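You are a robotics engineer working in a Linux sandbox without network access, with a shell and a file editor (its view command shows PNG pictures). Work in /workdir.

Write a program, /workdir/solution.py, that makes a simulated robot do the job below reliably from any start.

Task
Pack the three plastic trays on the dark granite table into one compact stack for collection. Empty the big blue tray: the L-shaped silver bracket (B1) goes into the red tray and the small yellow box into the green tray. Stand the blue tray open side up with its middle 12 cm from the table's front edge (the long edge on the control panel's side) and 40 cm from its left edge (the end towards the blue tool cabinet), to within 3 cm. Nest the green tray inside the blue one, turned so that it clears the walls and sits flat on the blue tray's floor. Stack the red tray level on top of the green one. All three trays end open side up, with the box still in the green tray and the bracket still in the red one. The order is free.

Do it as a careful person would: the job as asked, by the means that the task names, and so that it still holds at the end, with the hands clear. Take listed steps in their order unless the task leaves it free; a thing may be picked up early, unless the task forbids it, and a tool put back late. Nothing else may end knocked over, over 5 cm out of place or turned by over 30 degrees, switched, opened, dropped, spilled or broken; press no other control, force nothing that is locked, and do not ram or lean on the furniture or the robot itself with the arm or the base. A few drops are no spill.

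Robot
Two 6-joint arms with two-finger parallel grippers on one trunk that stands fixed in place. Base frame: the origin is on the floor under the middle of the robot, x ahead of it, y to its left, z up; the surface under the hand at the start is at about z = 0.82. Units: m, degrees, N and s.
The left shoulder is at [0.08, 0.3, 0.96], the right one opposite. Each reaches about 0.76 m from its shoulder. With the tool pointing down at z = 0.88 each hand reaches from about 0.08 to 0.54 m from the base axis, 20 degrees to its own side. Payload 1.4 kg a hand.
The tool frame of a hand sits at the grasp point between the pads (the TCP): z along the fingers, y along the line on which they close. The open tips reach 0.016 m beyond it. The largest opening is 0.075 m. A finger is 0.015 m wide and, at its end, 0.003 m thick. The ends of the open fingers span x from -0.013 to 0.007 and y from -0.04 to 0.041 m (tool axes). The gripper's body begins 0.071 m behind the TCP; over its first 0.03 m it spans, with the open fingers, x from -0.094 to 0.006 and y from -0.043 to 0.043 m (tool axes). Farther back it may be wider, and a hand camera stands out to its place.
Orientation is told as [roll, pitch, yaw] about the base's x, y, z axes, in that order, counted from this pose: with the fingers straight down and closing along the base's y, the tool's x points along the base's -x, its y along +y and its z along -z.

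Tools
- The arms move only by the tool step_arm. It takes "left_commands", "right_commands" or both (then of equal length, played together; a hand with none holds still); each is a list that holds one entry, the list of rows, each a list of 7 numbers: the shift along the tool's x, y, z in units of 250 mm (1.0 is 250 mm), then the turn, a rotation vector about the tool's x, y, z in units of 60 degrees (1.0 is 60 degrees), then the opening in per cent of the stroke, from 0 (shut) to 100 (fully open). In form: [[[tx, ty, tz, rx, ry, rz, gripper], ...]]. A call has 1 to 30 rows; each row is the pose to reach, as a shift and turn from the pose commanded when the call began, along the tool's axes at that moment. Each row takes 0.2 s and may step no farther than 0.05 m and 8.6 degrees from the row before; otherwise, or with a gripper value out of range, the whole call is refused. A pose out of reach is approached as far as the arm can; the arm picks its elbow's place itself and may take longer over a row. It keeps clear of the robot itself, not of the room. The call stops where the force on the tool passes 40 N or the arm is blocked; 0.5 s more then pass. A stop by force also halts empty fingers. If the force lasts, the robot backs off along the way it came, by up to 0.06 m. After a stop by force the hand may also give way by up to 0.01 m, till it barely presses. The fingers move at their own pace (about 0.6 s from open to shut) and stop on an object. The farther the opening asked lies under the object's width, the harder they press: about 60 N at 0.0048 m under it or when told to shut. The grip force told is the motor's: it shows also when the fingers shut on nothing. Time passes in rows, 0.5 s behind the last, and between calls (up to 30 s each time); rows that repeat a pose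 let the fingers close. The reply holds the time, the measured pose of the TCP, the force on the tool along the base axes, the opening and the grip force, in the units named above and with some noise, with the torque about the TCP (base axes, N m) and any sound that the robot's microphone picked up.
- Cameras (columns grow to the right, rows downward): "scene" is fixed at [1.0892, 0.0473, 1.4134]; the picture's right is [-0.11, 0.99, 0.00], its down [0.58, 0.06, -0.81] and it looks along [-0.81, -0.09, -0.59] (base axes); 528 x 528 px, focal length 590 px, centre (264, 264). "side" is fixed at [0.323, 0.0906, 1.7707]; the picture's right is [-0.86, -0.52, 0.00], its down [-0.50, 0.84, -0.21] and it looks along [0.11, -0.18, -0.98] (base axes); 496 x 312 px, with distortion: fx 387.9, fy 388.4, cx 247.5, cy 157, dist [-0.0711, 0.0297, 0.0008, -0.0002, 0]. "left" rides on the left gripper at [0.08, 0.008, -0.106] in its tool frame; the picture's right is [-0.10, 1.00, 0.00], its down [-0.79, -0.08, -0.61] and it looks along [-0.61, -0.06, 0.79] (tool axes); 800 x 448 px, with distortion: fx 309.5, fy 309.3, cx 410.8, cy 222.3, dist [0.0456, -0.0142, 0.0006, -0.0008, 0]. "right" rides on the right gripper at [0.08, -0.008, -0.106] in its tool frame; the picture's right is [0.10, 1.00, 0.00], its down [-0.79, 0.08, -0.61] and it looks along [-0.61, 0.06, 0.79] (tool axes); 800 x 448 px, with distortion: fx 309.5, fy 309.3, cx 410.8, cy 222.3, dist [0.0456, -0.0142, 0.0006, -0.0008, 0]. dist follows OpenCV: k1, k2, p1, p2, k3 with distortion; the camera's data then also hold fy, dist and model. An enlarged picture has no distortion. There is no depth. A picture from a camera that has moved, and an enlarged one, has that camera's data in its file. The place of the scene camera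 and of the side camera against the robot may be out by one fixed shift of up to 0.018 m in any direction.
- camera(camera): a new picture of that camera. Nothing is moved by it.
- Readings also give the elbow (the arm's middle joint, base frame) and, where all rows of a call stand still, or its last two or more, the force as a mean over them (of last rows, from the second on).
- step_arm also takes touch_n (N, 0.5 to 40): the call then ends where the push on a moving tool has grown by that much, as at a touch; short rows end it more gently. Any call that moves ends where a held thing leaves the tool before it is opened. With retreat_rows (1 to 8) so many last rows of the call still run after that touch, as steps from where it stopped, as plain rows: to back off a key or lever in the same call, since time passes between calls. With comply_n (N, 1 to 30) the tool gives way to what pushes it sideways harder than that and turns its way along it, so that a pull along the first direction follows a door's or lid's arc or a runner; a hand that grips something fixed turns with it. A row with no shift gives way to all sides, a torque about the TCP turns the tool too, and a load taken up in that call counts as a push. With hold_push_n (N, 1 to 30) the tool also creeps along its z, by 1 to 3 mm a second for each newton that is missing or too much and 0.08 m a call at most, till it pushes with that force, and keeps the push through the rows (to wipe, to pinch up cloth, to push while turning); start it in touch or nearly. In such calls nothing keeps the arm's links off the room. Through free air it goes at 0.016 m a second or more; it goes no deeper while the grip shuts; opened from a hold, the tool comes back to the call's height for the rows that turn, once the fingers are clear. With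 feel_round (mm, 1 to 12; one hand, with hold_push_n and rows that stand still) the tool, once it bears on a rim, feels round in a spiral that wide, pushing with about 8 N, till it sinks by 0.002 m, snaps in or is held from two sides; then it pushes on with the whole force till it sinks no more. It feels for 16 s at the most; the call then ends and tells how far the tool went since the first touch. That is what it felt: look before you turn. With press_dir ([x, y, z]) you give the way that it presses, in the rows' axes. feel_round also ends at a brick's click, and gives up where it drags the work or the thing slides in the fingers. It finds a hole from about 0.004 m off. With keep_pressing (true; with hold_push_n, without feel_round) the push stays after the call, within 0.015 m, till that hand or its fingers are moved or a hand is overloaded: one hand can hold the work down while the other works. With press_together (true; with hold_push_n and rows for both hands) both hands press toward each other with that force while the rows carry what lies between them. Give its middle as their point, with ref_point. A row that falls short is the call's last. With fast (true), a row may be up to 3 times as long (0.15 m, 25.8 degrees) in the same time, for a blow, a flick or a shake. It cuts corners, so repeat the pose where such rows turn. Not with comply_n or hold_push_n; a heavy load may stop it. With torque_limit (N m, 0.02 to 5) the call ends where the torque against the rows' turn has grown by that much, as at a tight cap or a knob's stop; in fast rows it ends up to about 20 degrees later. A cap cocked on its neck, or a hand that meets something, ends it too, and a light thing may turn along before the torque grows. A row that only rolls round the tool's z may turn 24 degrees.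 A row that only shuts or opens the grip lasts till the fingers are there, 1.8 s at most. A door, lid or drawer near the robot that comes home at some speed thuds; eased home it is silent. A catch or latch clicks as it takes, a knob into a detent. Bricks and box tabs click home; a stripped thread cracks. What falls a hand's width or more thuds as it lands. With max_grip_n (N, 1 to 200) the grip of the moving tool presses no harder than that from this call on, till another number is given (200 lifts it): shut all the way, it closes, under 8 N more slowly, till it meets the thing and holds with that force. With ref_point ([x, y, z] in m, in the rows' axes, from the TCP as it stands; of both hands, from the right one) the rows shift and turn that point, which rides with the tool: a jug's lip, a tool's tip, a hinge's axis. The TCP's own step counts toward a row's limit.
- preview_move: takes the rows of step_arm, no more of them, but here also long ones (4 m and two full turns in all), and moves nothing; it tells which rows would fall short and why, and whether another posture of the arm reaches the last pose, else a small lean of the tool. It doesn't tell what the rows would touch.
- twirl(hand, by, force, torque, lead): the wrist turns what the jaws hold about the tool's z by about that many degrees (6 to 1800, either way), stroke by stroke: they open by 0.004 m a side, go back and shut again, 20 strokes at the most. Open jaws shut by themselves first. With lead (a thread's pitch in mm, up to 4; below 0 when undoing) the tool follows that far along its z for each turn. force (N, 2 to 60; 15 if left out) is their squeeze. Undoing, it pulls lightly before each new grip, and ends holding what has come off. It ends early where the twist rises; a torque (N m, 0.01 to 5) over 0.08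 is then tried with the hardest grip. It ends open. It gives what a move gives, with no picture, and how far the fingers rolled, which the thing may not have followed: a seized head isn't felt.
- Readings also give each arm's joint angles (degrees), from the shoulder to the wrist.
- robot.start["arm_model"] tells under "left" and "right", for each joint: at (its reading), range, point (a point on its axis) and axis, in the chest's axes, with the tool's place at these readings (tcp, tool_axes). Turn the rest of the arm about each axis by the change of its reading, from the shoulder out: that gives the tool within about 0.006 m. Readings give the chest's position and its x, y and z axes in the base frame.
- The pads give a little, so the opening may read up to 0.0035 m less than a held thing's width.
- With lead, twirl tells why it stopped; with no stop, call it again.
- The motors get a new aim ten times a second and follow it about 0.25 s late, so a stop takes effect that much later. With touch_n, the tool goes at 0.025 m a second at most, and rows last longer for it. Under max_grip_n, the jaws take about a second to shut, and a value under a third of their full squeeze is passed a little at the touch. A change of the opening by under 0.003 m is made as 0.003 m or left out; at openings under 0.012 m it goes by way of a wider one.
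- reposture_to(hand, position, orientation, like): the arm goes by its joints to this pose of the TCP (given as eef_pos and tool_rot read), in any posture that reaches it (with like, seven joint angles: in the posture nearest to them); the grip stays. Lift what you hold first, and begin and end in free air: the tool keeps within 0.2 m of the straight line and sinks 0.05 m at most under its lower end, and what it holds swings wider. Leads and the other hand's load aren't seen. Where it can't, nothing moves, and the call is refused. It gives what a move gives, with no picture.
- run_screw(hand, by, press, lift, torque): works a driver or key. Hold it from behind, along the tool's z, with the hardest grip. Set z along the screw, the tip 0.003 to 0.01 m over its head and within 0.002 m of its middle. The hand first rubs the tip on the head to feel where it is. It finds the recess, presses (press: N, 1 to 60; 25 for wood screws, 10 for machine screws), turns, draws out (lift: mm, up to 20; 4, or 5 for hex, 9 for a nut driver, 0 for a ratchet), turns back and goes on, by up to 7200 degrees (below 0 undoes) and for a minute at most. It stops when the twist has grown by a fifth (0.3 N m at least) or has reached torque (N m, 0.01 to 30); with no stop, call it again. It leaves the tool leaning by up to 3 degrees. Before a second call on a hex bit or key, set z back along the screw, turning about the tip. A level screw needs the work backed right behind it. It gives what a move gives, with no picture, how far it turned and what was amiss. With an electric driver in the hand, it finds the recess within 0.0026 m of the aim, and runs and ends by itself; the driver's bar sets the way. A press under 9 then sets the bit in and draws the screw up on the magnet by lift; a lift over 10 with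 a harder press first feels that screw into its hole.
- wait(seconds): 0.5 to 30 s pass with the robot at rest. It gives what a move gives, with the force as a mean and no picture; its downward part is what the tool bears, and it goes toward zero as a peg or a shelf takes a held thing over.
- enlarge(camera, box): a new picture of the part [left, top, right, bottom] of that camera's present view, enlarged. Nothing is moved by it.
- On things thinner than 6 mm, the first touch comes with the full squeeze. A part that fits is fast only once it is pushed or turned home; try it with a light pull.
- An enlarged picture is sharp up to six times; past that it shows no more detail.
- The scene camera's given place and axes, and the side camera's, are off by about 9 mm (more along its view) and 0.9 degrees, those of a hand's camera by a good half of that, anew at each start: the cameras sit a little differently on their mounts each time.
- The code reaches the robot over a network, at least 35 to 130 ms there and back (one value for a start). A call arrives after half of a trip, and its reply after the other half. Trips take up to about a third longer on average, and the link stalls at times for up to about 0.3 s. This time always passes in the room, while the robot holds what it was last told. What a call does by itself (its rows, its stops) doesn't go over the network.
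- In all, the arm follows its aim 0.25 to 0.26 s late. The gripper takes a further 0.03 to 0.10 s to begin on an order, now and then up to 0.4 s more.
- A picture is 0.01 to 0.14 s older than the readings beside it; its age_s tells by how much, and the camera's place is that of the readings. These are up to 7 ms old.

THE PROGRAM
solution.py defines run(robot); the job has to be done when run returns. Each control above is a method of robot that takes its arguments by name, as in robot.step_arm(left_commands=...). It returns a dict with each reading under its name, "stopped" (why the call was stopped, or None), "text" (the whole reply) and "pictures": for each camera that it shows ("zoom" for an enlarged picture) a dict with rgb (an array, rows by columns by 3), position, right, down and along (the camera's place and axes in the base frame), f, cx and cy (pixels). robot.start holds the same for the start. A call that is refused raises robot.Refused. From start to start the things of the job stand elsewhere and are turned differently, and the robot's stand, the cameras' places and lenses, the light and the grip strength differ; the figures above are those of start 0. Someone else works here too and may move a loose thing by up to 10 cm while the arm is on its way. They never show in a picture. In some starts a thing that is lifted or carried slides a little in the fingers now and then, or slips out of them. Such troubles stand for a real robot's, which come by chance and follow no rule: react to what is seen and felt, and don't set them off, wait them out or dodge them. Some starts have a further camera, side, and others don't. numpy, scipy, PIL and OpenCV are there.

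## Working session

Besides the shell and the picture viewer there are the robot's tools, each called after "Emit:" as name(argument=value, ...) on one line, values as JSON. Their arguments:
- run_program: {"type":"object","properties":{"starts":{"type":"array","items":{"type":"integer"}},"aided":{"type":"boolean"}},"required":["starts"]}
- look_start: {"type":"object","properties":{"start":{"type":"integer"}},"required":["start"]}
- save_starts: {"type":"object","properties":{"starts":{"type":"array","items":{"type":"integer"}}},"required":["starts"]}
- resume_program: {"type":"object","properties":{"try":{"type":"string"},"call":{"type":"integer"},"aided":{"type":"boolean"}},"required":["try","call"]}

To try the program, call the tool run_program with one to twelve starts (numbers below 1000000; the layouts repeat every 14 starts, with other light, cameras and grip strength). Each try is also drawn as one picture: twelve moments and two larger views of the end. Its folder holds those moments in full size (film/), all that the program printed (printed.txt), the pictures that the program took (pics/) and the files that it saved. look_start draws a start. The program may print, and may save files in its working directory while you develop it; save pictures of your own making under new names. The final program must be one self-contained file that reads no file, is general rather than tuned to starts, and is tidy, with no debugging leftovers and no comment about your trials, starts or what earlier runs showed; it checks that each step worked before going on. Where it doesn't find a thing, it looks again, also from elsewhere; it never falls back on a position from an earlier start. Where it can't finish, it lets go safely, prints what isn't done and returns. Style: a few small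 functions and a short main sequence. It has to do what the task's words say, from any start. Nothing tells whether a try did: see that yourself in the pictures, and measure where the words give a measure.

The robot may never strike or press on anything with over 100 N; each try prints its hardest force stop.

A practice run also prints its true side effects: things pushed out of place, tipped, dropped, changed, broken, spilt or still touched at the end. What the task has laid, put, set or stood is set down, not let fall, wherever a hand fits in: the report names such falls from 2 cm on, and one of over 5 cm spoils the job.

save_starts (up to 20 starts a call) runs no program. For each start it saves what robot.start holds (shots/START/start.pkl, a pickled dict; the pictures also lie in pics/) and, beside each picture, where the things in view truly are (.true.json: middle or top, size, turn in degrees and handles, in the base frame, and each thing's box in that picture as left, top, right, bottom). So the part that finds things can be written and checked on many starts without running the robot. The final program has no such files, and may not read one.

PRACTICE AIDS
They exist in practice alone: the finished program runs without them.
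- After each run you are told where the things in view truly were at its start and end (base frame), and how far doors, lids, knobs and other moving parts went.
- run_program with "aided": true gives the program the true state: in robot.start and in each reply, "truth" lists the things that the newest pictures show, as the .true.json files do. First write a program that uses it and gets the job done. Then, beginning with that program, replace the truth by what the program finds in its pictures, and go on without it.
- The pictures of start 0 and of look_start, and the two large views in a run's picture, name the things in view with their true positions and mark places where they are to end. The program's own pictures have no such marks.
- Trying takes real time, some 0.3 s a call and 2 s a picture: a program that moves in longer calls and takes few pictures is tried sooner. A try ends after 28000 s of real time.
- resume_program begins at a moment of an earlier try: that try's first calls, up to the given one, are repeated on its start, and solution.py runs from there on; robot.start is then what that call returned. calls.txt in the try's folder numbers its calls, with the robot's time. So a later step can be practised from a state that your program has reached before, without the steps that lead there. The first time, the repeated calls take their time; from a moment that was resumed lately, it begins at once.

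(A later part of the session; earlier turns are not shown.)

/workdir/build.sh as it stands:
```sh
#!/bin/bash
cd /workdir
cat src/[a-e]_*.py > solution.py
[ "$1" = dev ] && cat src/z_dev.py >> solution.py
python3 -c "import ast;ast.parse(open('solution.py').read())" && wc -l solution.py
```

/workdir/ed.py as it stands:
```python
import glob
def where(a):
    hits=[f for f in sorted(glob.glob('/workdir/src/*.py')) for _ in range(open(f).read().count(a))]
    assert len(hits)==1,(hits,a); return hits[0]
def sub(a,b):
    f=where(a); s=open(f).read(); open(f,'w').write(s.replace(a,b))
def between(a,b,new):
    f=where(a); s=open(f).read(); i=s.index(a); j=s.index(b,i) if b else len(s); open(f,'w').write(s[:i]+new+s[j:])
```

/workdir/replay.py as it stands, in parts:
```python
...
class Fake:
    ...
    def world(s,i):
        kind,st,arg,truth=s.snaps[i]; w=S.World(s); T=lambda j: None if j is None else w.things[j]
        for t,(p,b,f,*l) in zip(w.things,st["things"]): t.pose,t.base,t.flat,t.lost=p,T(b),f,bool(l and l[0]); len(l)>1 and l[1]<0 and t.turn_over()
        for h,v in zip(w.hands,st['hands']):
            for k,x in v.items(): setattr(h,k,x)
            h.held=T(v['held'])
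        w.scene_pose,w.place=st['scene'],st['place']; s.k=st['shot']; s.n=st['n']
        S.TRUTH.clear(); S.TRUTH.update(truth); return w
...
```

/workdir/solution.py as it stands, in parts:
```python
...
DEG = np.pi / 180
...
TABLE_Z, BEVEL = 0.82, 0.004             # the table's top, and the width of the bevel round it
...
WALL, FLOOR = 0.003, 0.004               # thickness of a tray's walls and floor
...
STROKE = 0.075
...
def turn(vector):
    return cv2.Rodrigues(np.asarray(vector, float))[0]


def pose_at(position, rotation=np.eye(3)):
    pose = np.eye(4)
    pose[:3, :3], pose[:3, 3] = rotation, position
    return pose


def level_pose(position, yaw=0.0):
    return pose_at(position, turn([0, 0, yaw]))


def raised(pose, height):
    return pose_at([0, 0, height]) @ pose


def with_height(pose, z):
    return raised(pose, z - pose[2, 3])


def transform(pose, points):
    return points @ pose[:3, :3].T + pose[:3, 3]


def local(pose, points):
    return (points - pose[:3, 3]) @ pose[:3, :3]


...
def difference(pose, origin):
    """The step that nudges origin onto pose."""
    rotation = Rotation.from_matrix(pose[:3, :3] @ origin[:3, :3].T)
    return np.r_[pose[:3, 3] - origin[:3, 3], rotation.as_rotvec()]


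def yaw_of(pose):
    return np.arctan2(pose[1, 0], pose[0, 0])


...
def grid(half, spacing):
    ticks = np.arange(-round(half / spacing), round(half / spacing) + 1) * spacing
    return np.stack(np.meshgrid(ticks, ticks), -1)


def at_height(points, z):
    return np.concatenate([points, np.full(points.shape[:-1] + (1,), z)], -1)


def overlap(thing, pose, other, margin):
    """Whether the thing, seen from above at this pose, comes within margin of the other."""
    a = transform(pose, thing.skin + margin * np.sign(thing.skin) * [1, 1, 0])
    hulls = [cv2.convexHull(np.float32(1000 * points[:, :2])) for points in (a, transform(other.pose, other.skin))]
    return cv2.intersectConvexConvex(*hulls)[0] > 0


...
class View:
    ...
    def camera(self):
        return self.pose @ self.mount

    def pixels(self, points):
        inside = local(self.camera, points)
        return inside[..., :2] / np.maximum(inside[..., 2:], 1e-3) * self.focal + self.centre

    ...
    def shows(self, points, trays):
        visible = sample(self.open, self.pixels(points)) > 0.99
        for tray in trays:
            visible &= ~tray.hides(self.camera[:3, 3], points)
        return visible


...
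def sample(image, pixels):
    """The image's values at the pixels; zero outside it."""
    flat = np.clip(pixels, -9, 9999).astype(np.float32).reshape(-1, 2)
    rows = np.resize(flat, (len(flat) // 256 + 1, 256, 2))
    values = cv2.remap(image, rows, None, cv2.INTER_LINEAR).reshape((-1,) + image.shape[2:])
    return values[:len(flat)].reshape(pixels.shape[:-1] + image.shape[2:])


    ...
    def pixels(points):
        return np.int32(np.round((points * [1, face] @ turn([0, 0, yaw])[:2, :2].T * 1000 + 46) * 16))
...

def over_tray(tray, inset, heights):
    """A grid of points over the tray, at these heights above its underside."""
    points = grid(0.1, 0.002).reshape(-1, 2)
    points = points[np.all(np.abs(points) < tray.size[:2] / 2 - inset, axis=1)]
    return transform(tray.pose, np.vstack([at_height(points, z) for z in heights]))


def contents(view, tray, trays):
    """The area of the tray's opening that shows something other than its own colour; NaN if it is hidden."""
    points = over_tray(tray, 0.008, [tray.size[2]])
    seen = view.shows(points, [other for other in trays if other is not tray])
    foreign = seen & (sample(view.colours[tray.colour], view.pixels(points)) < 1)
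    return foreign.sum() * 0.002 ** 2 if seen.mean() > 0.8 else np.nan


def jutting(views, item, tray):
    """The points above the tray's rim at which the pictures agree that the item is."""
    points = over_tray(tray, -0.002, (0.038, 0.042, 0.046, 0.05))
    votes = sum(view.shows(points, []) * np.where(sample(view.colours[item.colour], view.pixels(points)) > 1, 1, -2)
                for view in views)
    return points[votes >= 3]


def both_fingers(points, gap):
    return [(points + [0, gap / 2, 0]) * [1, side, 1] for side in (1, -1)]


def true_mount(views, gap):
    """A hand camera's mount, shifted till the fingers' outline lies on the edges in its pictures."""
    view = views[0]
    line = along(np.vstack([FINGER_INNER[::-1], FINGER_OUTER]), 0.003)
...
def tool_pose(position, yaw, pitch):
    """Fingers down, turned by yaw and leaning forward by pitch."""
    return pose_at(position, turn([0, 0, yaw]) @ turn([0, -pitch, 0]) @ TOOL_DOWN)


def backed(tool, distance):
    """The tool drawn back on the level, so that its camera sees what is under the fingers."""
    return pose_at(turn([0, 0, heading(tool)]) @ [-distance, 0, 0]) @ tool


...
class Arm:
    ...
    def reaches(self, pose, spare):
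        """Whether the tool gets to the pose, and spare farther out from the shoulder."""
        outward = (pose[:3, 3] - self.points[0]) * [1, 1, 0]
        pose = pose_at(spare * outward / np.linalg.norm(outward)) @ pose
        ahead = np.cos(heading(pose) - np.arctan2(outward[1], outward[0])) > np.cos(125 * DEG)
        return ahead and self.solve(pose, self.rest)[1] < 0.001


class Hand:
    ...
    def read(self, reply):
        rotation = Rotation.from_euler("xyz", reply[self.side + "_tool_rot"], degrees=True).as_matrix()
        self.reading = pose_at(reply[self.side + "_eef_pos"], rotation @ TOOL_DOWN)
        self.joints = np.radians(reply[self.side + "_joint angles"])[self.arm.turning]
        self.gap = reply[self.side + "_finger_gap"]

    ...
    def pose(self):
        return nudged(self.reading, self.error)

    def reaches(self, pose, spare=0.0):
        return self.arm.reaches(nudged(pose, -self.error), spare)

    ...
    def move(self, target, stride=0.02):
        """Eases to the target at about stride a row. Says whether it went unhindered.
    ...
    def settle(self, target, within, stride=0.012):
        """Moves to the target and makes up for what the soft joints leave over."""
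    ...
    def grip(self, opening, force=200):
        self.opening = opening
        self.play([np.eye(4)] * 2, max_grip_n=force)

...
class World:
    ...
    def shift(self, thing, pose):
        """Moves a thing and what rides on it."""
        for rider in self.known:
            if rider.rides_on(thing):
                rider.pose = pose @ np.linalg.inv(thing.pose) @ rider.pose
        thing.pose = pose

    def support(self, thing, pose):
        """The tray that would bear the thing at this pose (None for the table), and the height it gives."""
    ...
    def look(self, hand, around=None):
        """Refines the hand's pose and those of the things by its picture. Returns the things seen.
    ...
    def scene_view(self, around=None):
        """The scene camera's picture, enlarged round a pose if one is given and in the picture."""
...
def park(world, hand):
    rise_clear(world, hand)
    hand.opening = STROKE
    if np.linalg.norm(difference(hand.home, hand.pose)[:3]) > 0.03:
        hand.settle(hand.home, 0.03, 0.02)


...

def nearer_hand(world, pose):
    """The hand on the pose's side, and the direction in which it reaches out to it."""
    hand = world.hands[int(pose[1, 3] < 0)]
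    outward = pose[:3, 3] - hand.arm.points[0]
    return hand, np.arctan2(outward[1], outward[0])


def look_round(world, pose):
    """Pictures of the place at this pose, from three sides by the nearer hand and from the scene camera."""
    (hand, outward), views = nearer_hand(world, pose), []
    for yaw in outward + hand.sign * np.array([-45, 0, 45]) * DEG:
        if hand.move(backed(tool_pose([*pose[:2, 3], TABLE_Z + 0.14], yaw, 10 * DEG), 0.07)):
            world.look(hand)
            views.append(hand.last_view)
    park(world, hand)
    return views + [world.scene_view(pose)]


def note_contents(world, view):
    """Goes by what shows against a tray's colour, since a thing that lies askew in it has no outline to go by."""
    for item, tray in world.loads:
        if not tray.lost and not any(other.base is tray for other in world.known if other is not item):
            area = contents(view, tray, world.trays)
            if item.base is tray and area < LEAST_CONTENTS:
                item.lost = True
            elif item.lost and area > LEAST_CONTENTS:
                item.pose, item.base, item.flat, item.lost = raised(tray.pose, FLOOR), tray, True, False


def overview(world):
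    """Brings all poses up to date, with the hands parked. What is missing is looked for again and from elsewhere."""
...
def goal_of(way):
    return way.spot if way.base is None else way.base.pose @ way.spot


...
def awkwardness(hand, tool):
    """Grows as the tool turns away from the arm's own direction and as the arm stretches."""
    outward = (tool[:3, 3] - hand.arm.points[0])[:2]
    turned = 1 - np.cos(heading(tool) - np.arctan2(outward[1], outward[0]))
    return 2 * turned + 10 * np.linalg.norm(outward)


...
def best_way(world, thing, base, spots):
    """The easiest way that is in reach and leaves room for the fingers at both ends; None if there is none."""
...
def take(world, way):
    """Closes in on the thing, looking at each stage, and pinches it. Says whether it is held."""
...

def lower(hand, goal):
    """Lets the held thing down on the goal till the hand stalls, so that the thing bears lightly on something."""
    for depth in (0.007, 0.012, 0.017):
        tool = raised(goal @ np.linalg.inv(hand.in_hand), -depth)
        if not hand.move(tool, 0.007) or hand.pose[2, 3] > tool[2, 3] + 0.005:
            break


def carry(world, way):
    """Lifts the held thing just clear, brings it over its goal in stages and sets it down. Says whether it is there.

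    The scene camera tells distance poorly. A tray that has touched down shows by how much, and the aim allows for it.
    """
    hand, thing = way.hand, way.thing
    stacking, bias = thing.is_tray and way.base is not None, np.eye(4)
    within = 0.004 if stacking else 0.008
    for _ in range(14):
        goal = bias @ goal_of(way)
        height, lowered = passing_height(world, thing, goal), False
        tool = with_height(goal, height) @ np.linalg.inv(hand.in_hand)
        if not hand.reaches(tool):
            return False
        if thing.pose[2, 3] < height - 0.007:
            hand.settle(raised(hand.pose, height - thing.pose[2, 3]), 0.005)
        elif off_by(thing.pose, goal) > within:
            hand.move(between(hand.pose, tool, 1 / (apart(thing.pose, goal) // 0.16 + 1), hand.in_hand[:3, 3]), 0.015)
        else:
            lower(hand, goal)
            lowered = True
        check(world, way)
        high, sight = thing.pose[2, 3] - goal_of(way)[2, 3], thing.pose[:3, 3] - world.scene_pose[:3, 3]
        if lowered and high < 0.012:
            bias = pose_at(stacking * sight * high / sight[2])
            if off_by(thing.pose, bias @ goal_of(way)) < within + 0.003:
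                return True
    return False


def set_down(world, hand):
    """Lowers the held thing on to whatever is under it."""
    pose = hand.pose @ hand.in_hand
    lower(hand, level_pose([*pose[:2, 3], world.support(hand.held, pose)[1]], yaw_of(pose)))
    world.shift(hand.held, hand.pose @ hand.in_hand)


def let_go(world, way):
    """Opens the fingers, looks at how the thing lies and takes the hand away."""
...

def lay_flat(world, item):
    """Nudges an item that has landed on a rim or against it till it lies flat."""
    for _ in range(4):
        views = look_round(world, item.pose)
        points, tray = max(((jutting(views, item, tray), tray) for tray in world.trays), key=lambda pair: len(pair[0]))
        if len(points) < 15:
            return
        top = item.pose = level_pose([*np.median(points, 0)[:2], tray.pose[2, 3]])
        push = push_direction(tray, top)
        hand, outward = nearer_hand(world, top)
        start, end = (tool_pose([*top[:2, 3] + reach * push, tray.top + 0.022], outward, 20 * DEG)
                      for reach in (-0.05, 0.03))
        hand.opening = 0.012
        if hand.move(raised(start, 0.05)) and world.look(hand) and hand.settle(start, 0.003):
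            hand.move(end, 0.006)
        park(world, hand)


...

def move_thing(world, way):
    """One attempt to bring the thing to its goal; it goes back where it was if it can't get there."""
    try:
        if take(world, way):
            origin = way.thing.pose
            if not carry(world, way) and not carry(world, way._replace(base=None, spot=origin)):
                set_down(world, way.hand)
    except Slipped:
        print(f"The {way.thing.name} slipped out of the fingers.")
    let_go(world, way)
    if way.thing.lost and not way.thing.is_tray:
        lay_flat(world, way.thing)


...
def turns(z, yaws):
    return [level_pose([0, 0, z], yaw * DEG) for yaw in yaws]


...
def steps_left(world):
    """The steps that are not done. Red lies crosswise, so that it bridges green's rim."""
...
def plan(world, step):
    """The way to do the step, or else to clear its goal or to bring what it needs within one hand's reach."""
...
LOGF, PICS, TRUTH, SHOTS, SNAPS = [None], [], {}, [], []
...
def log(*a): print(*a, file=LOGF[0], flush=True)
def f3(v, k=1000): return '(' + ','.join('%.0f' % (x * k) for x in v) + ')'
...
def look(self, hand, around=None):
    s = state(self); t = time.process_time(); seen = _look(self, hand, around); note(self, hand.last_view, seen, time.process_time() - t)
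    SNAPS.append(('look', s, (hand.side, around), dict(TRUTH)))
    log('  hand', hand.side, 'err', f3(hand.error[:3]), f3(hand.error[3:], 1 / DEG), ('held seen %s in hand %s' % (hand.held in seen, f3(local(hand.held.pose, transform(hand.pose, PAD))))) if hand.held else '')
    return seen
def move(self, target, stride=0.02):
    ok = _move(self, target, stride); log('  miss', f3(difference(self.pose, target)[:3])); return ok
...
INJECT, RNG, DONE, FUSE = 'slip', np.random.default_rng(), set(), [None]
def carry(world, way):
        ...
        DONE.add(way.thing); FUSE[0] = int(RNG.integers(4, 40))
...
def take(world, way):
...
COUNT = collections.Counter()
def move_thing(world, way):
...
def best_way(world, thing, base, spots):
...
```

View /workdir/m.png

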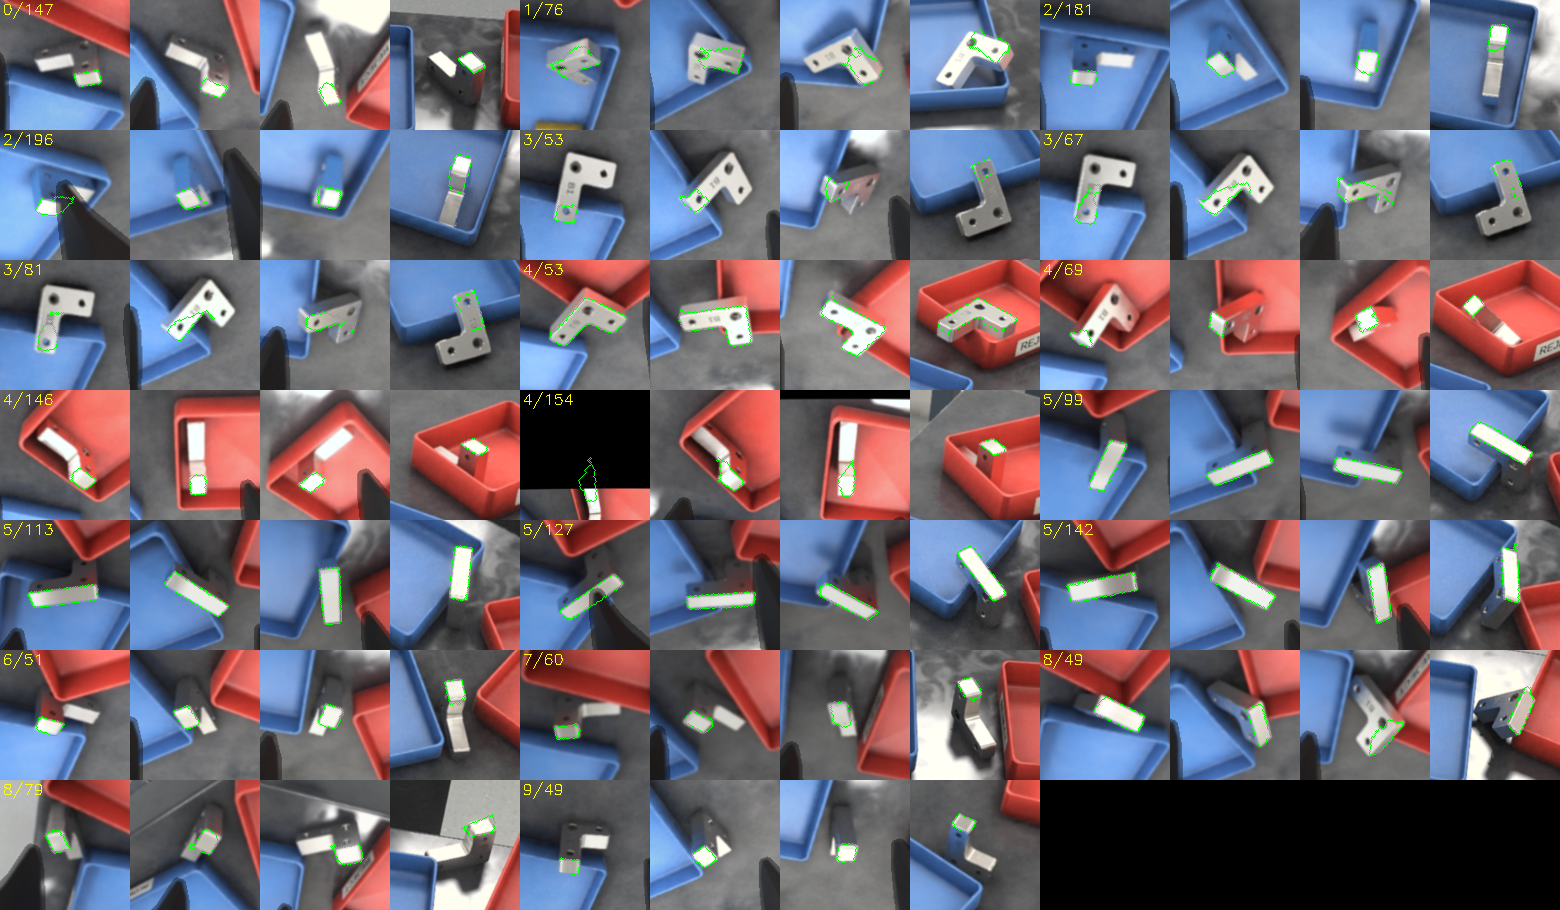

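```bash
cd /workdir && cat > e3.py <<'EOF'
from ed import *
between('def over_tray(tray, inset, heights):','def both_fingers','''def contents(view, tray, trays):
    """The area of the tray's opening that shows something other than its own colour; NaN if it is hidden."""
    points = grid(0.1, 0.002).reshape(-1, 2)
    points = points[np.all(np.abs(points) < tray.size[:2] / 2 - 0.008, axis=1)]
    points = transform(tray.pose, at_height(points, tray.size[2]))
    seen = view.shows(points, [other for other in trays if other is not tray])
    foreign = seen & (sample(view.colours[tray.colour], view.pixels(points)) < 1)
    return foreign.sum() * 0.002 ** 2 if seen.mean() > 0.8 else np.nan


def jutting(views, item):
    """The points near an item, and higher than a rim, at which the pictures agree that it is; or None."""
    plane = item.pose[:2, 3] + grid(0.08, 0.002).reshape(-1, 2)
    points = np.vstack([at_height(plane, TABLE_Z + z) for z in np.arange(0.038, 0.062, 0.002)])
    votes = sum(view.shows(points, []) * np.where(sample(view.colours[item.colour], view.pixels(points)) > 1, 1, -2)
                for view in views)
    points = points[votes >= 3]
    if len(points) > 30:
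        middle = points[np.argmin(np.linalg.norm(points - np.median(points, 0), axis=1))]
        return points[np.linalg.norm(points - middle, axis=1) < 0.04]


''')
between('def nearer_hand(world, pose):','def note_contents','''def look_round(world, pose):
    """Pictures of the place at this pose, from three sides by the nearer hand and from the scene camera."""
    hand, views = world.hands[int(pose[1, 3] < 0)], []
    outward = pose[:3, 3] - hand.arm.points[0]
    for yaw in np.arctan2(outward[1], outward[0]) + hand.sign * np.array([-45, 0, 45]) * DEG:
        if hand.move(backed(tool_pose([*pose[:2, 3], TABLE_Z + 0.14], yaw, 10 * DEG), 0.07)):
            world.look(hand)
            views.append(hand.last_view)
    park(world, hand)
    return views + [world.scene_view(pose)]


''')
between('def lower(hand, goal):','def carry(world, way):\n    """Lifts','''def lower(hand, tool, deepest=0.02):
    """Lets the hand down past this pose till it stalls, so that what it holds bears lightly on something."""
    for depth in np.arange(0.007, deepest, 0.005):
        if not hand.move(raised(tool, -depth), 0.007) or hand.pose[2, 3] > tool[2, 3] - depth + 0.005:
            break


''')
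sub('            lower(hand, goal)\n','            lower(hand, goal @ np.linalg.inv(hand.in_hand))\n')
sub('''    lower(hand, level_pose([*pose[:2, 3], world.support(hand.held, pose)[1]], yaw_of(pose)))
''','''    goal = level_pose([*pose[:2, 3], world.support(hand.held, pose)[1]], yaw_of(pose))
    lower(hand, goal @ np.linalg.inv(hand.in_hand))
''')
between('def lay_flat(world, item):','def move_thing(world, way):\n    """One','''def pinch_top(world, hand, item, points):
    """Pinches the points where they are narrowest, with the tips just over the rims. Says whether it holds."""
    item.pose = level_pose([*points.mean(0)[:2], TABLE_Z])
    rim = max([tray.top for tray in world.trays if overlap(item, item.pose, tray, 0.02)] + [TABLE_Z + 0.025])
    tools = [tool_pose([*item.pose[:2, 3], rim + 0.02], yaw * DEG, pitch * DEG)
             for yaw in range(-120, 121, 10) for pitch in (10, 25, 40)]
    tools.sort(key=lambda tool: 2000 * local(tool, points)[:, 1].std() + awkwardness(hand, tool) + 10 * tool[2, 2])
    tool = next((tool for tool in tools if hand.reaches(tool) and hand.reaches(raised(tool, 0.065))), None)
    if tool is None or not (hand.move(raised(tool, 0.05)) and world.look(hand) and hand.settle(tool, 0.003, 0.008)):
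        return False
    hand.grip(0, 30)
    return hand.gap > 0.008


def salvage(world, way):
    """Deals with an item that has landed on its edge, on a rim or against one.

    It is taken by its top and let down askew in its tray, so that it comes to lie flat there.
    """
    hand, item = way.hand, way.thing
    for _ in range(4):
        points = jutting(look_round(world, item.pose), item)
        if points is None:
            return
        if pinch_top(world, hand, item, points):
            above = raised(hand.pose, 0.065)
            end = with_height(goal_of(way) @ way.grip @ pose_at(0, turn([30 * DEG, 0, 0])), above[2, 3])
            if hand.settle(above, 0.005) and hand.settle(end, 0.005):
                item.pose = goal_of(way)
            lower(hand, raised(hand.pose, -0.045), 0.055)
        hand.grip(min(hand.gap + 0.016, STROKE))
        park(world, hand)


''')
sub('        lay_flat(world, way.thing)\n','        salvage(world, way)\n')
EOF
python3 e3.py && cat > x_drop.py <<'EOF'

INJECT = ''
BUDGET = 900
def state_of(world, name):
    tr = TRUTH[name]; c = np.array(tr['centre'])
    t = max(world.trays, key=lambda t: -np.max(np.abs(local(t.pose, c)[:2]) - t.size[:2] / 2))
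    return '%s T%d z%s %s%+.0f' % (name[-3:], tr['tilt'], f3(np.array(tr['foot_top_z']) - .82), t.name[:3], -1000 * np.max(np.abs(local(t.pose, c)[:2]) - t.size[:2] / 2))
CUR = [None, None]
_pinch = pinch_top
def pinch_top(world, hand, item, points):
    s = state_of(*CUR); ok = _pinch(world, hand, item, points); log('INJECT pinch@%d' % world.robot.n, s, 'gap %.0f' % (1000 * hand.gap)); return ok
_pack = pack
def pack(world):
    overview(world); move_thing(world, plan(world, steps_left(world)[0]))
    B = world.bracket, world.red, 'angle bracket'; X = world.box, world.green, 'stylus box'
    for item, tray, name in (B, X, B, B, X, B):
        overview(world); CUR[:] = world, name
        if TRUTH[name]['foot_top_z'][1] > .85: continue
        way = best_way(world, item, tray, turns(FLOOR, range(0, 360, 45)))
        if not way: continue
        if not take(world, way): let_go(world, way); continue
        hand = way.hand; goal = goal_of(way); line = np.linspace(item.pose[:3, 3], goal[:3, 3], 200)
        if item.base is tray: line = np.linspace(goal[:3, 3], world.blue.pose[:3, 3], 200)
        t = tray if RNG.random() < .6 or item.base is None else world.blue
        d = np.max(np.abs(local(t.pose, line)[:, :2]) - t.size[:2] / 2, 1); i = np.argmin(np.abs(d - RNG.uniform(-.008, .008)))
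        hand.settle(raised(hand.pose, .873 - item.pose[2, 3]), .005)
        spot = level_pose([*line[i, :2], .873], yaw_of(item.pose) + i / 200 * difference(goal, item.pose)[5])
        hand.settle(spot @ np.linalg.inv(hand.in_hand), .005); world.shift(item, hand.pose @ hand.in_hand)
        let_go(world, way); log('INJECT drop', state_of(world, name))
        if item.lost: salvage(world, way)
        log('INJECT end', state_of(world, name))
    COUNT.clear(); _pack(world)
EOF
./build.sh dev && cat x_drop.py >> solution.py && python3 -c "import ast;ast.parse(open('solution.py').read())"
```

```text
1414 solution.py
```

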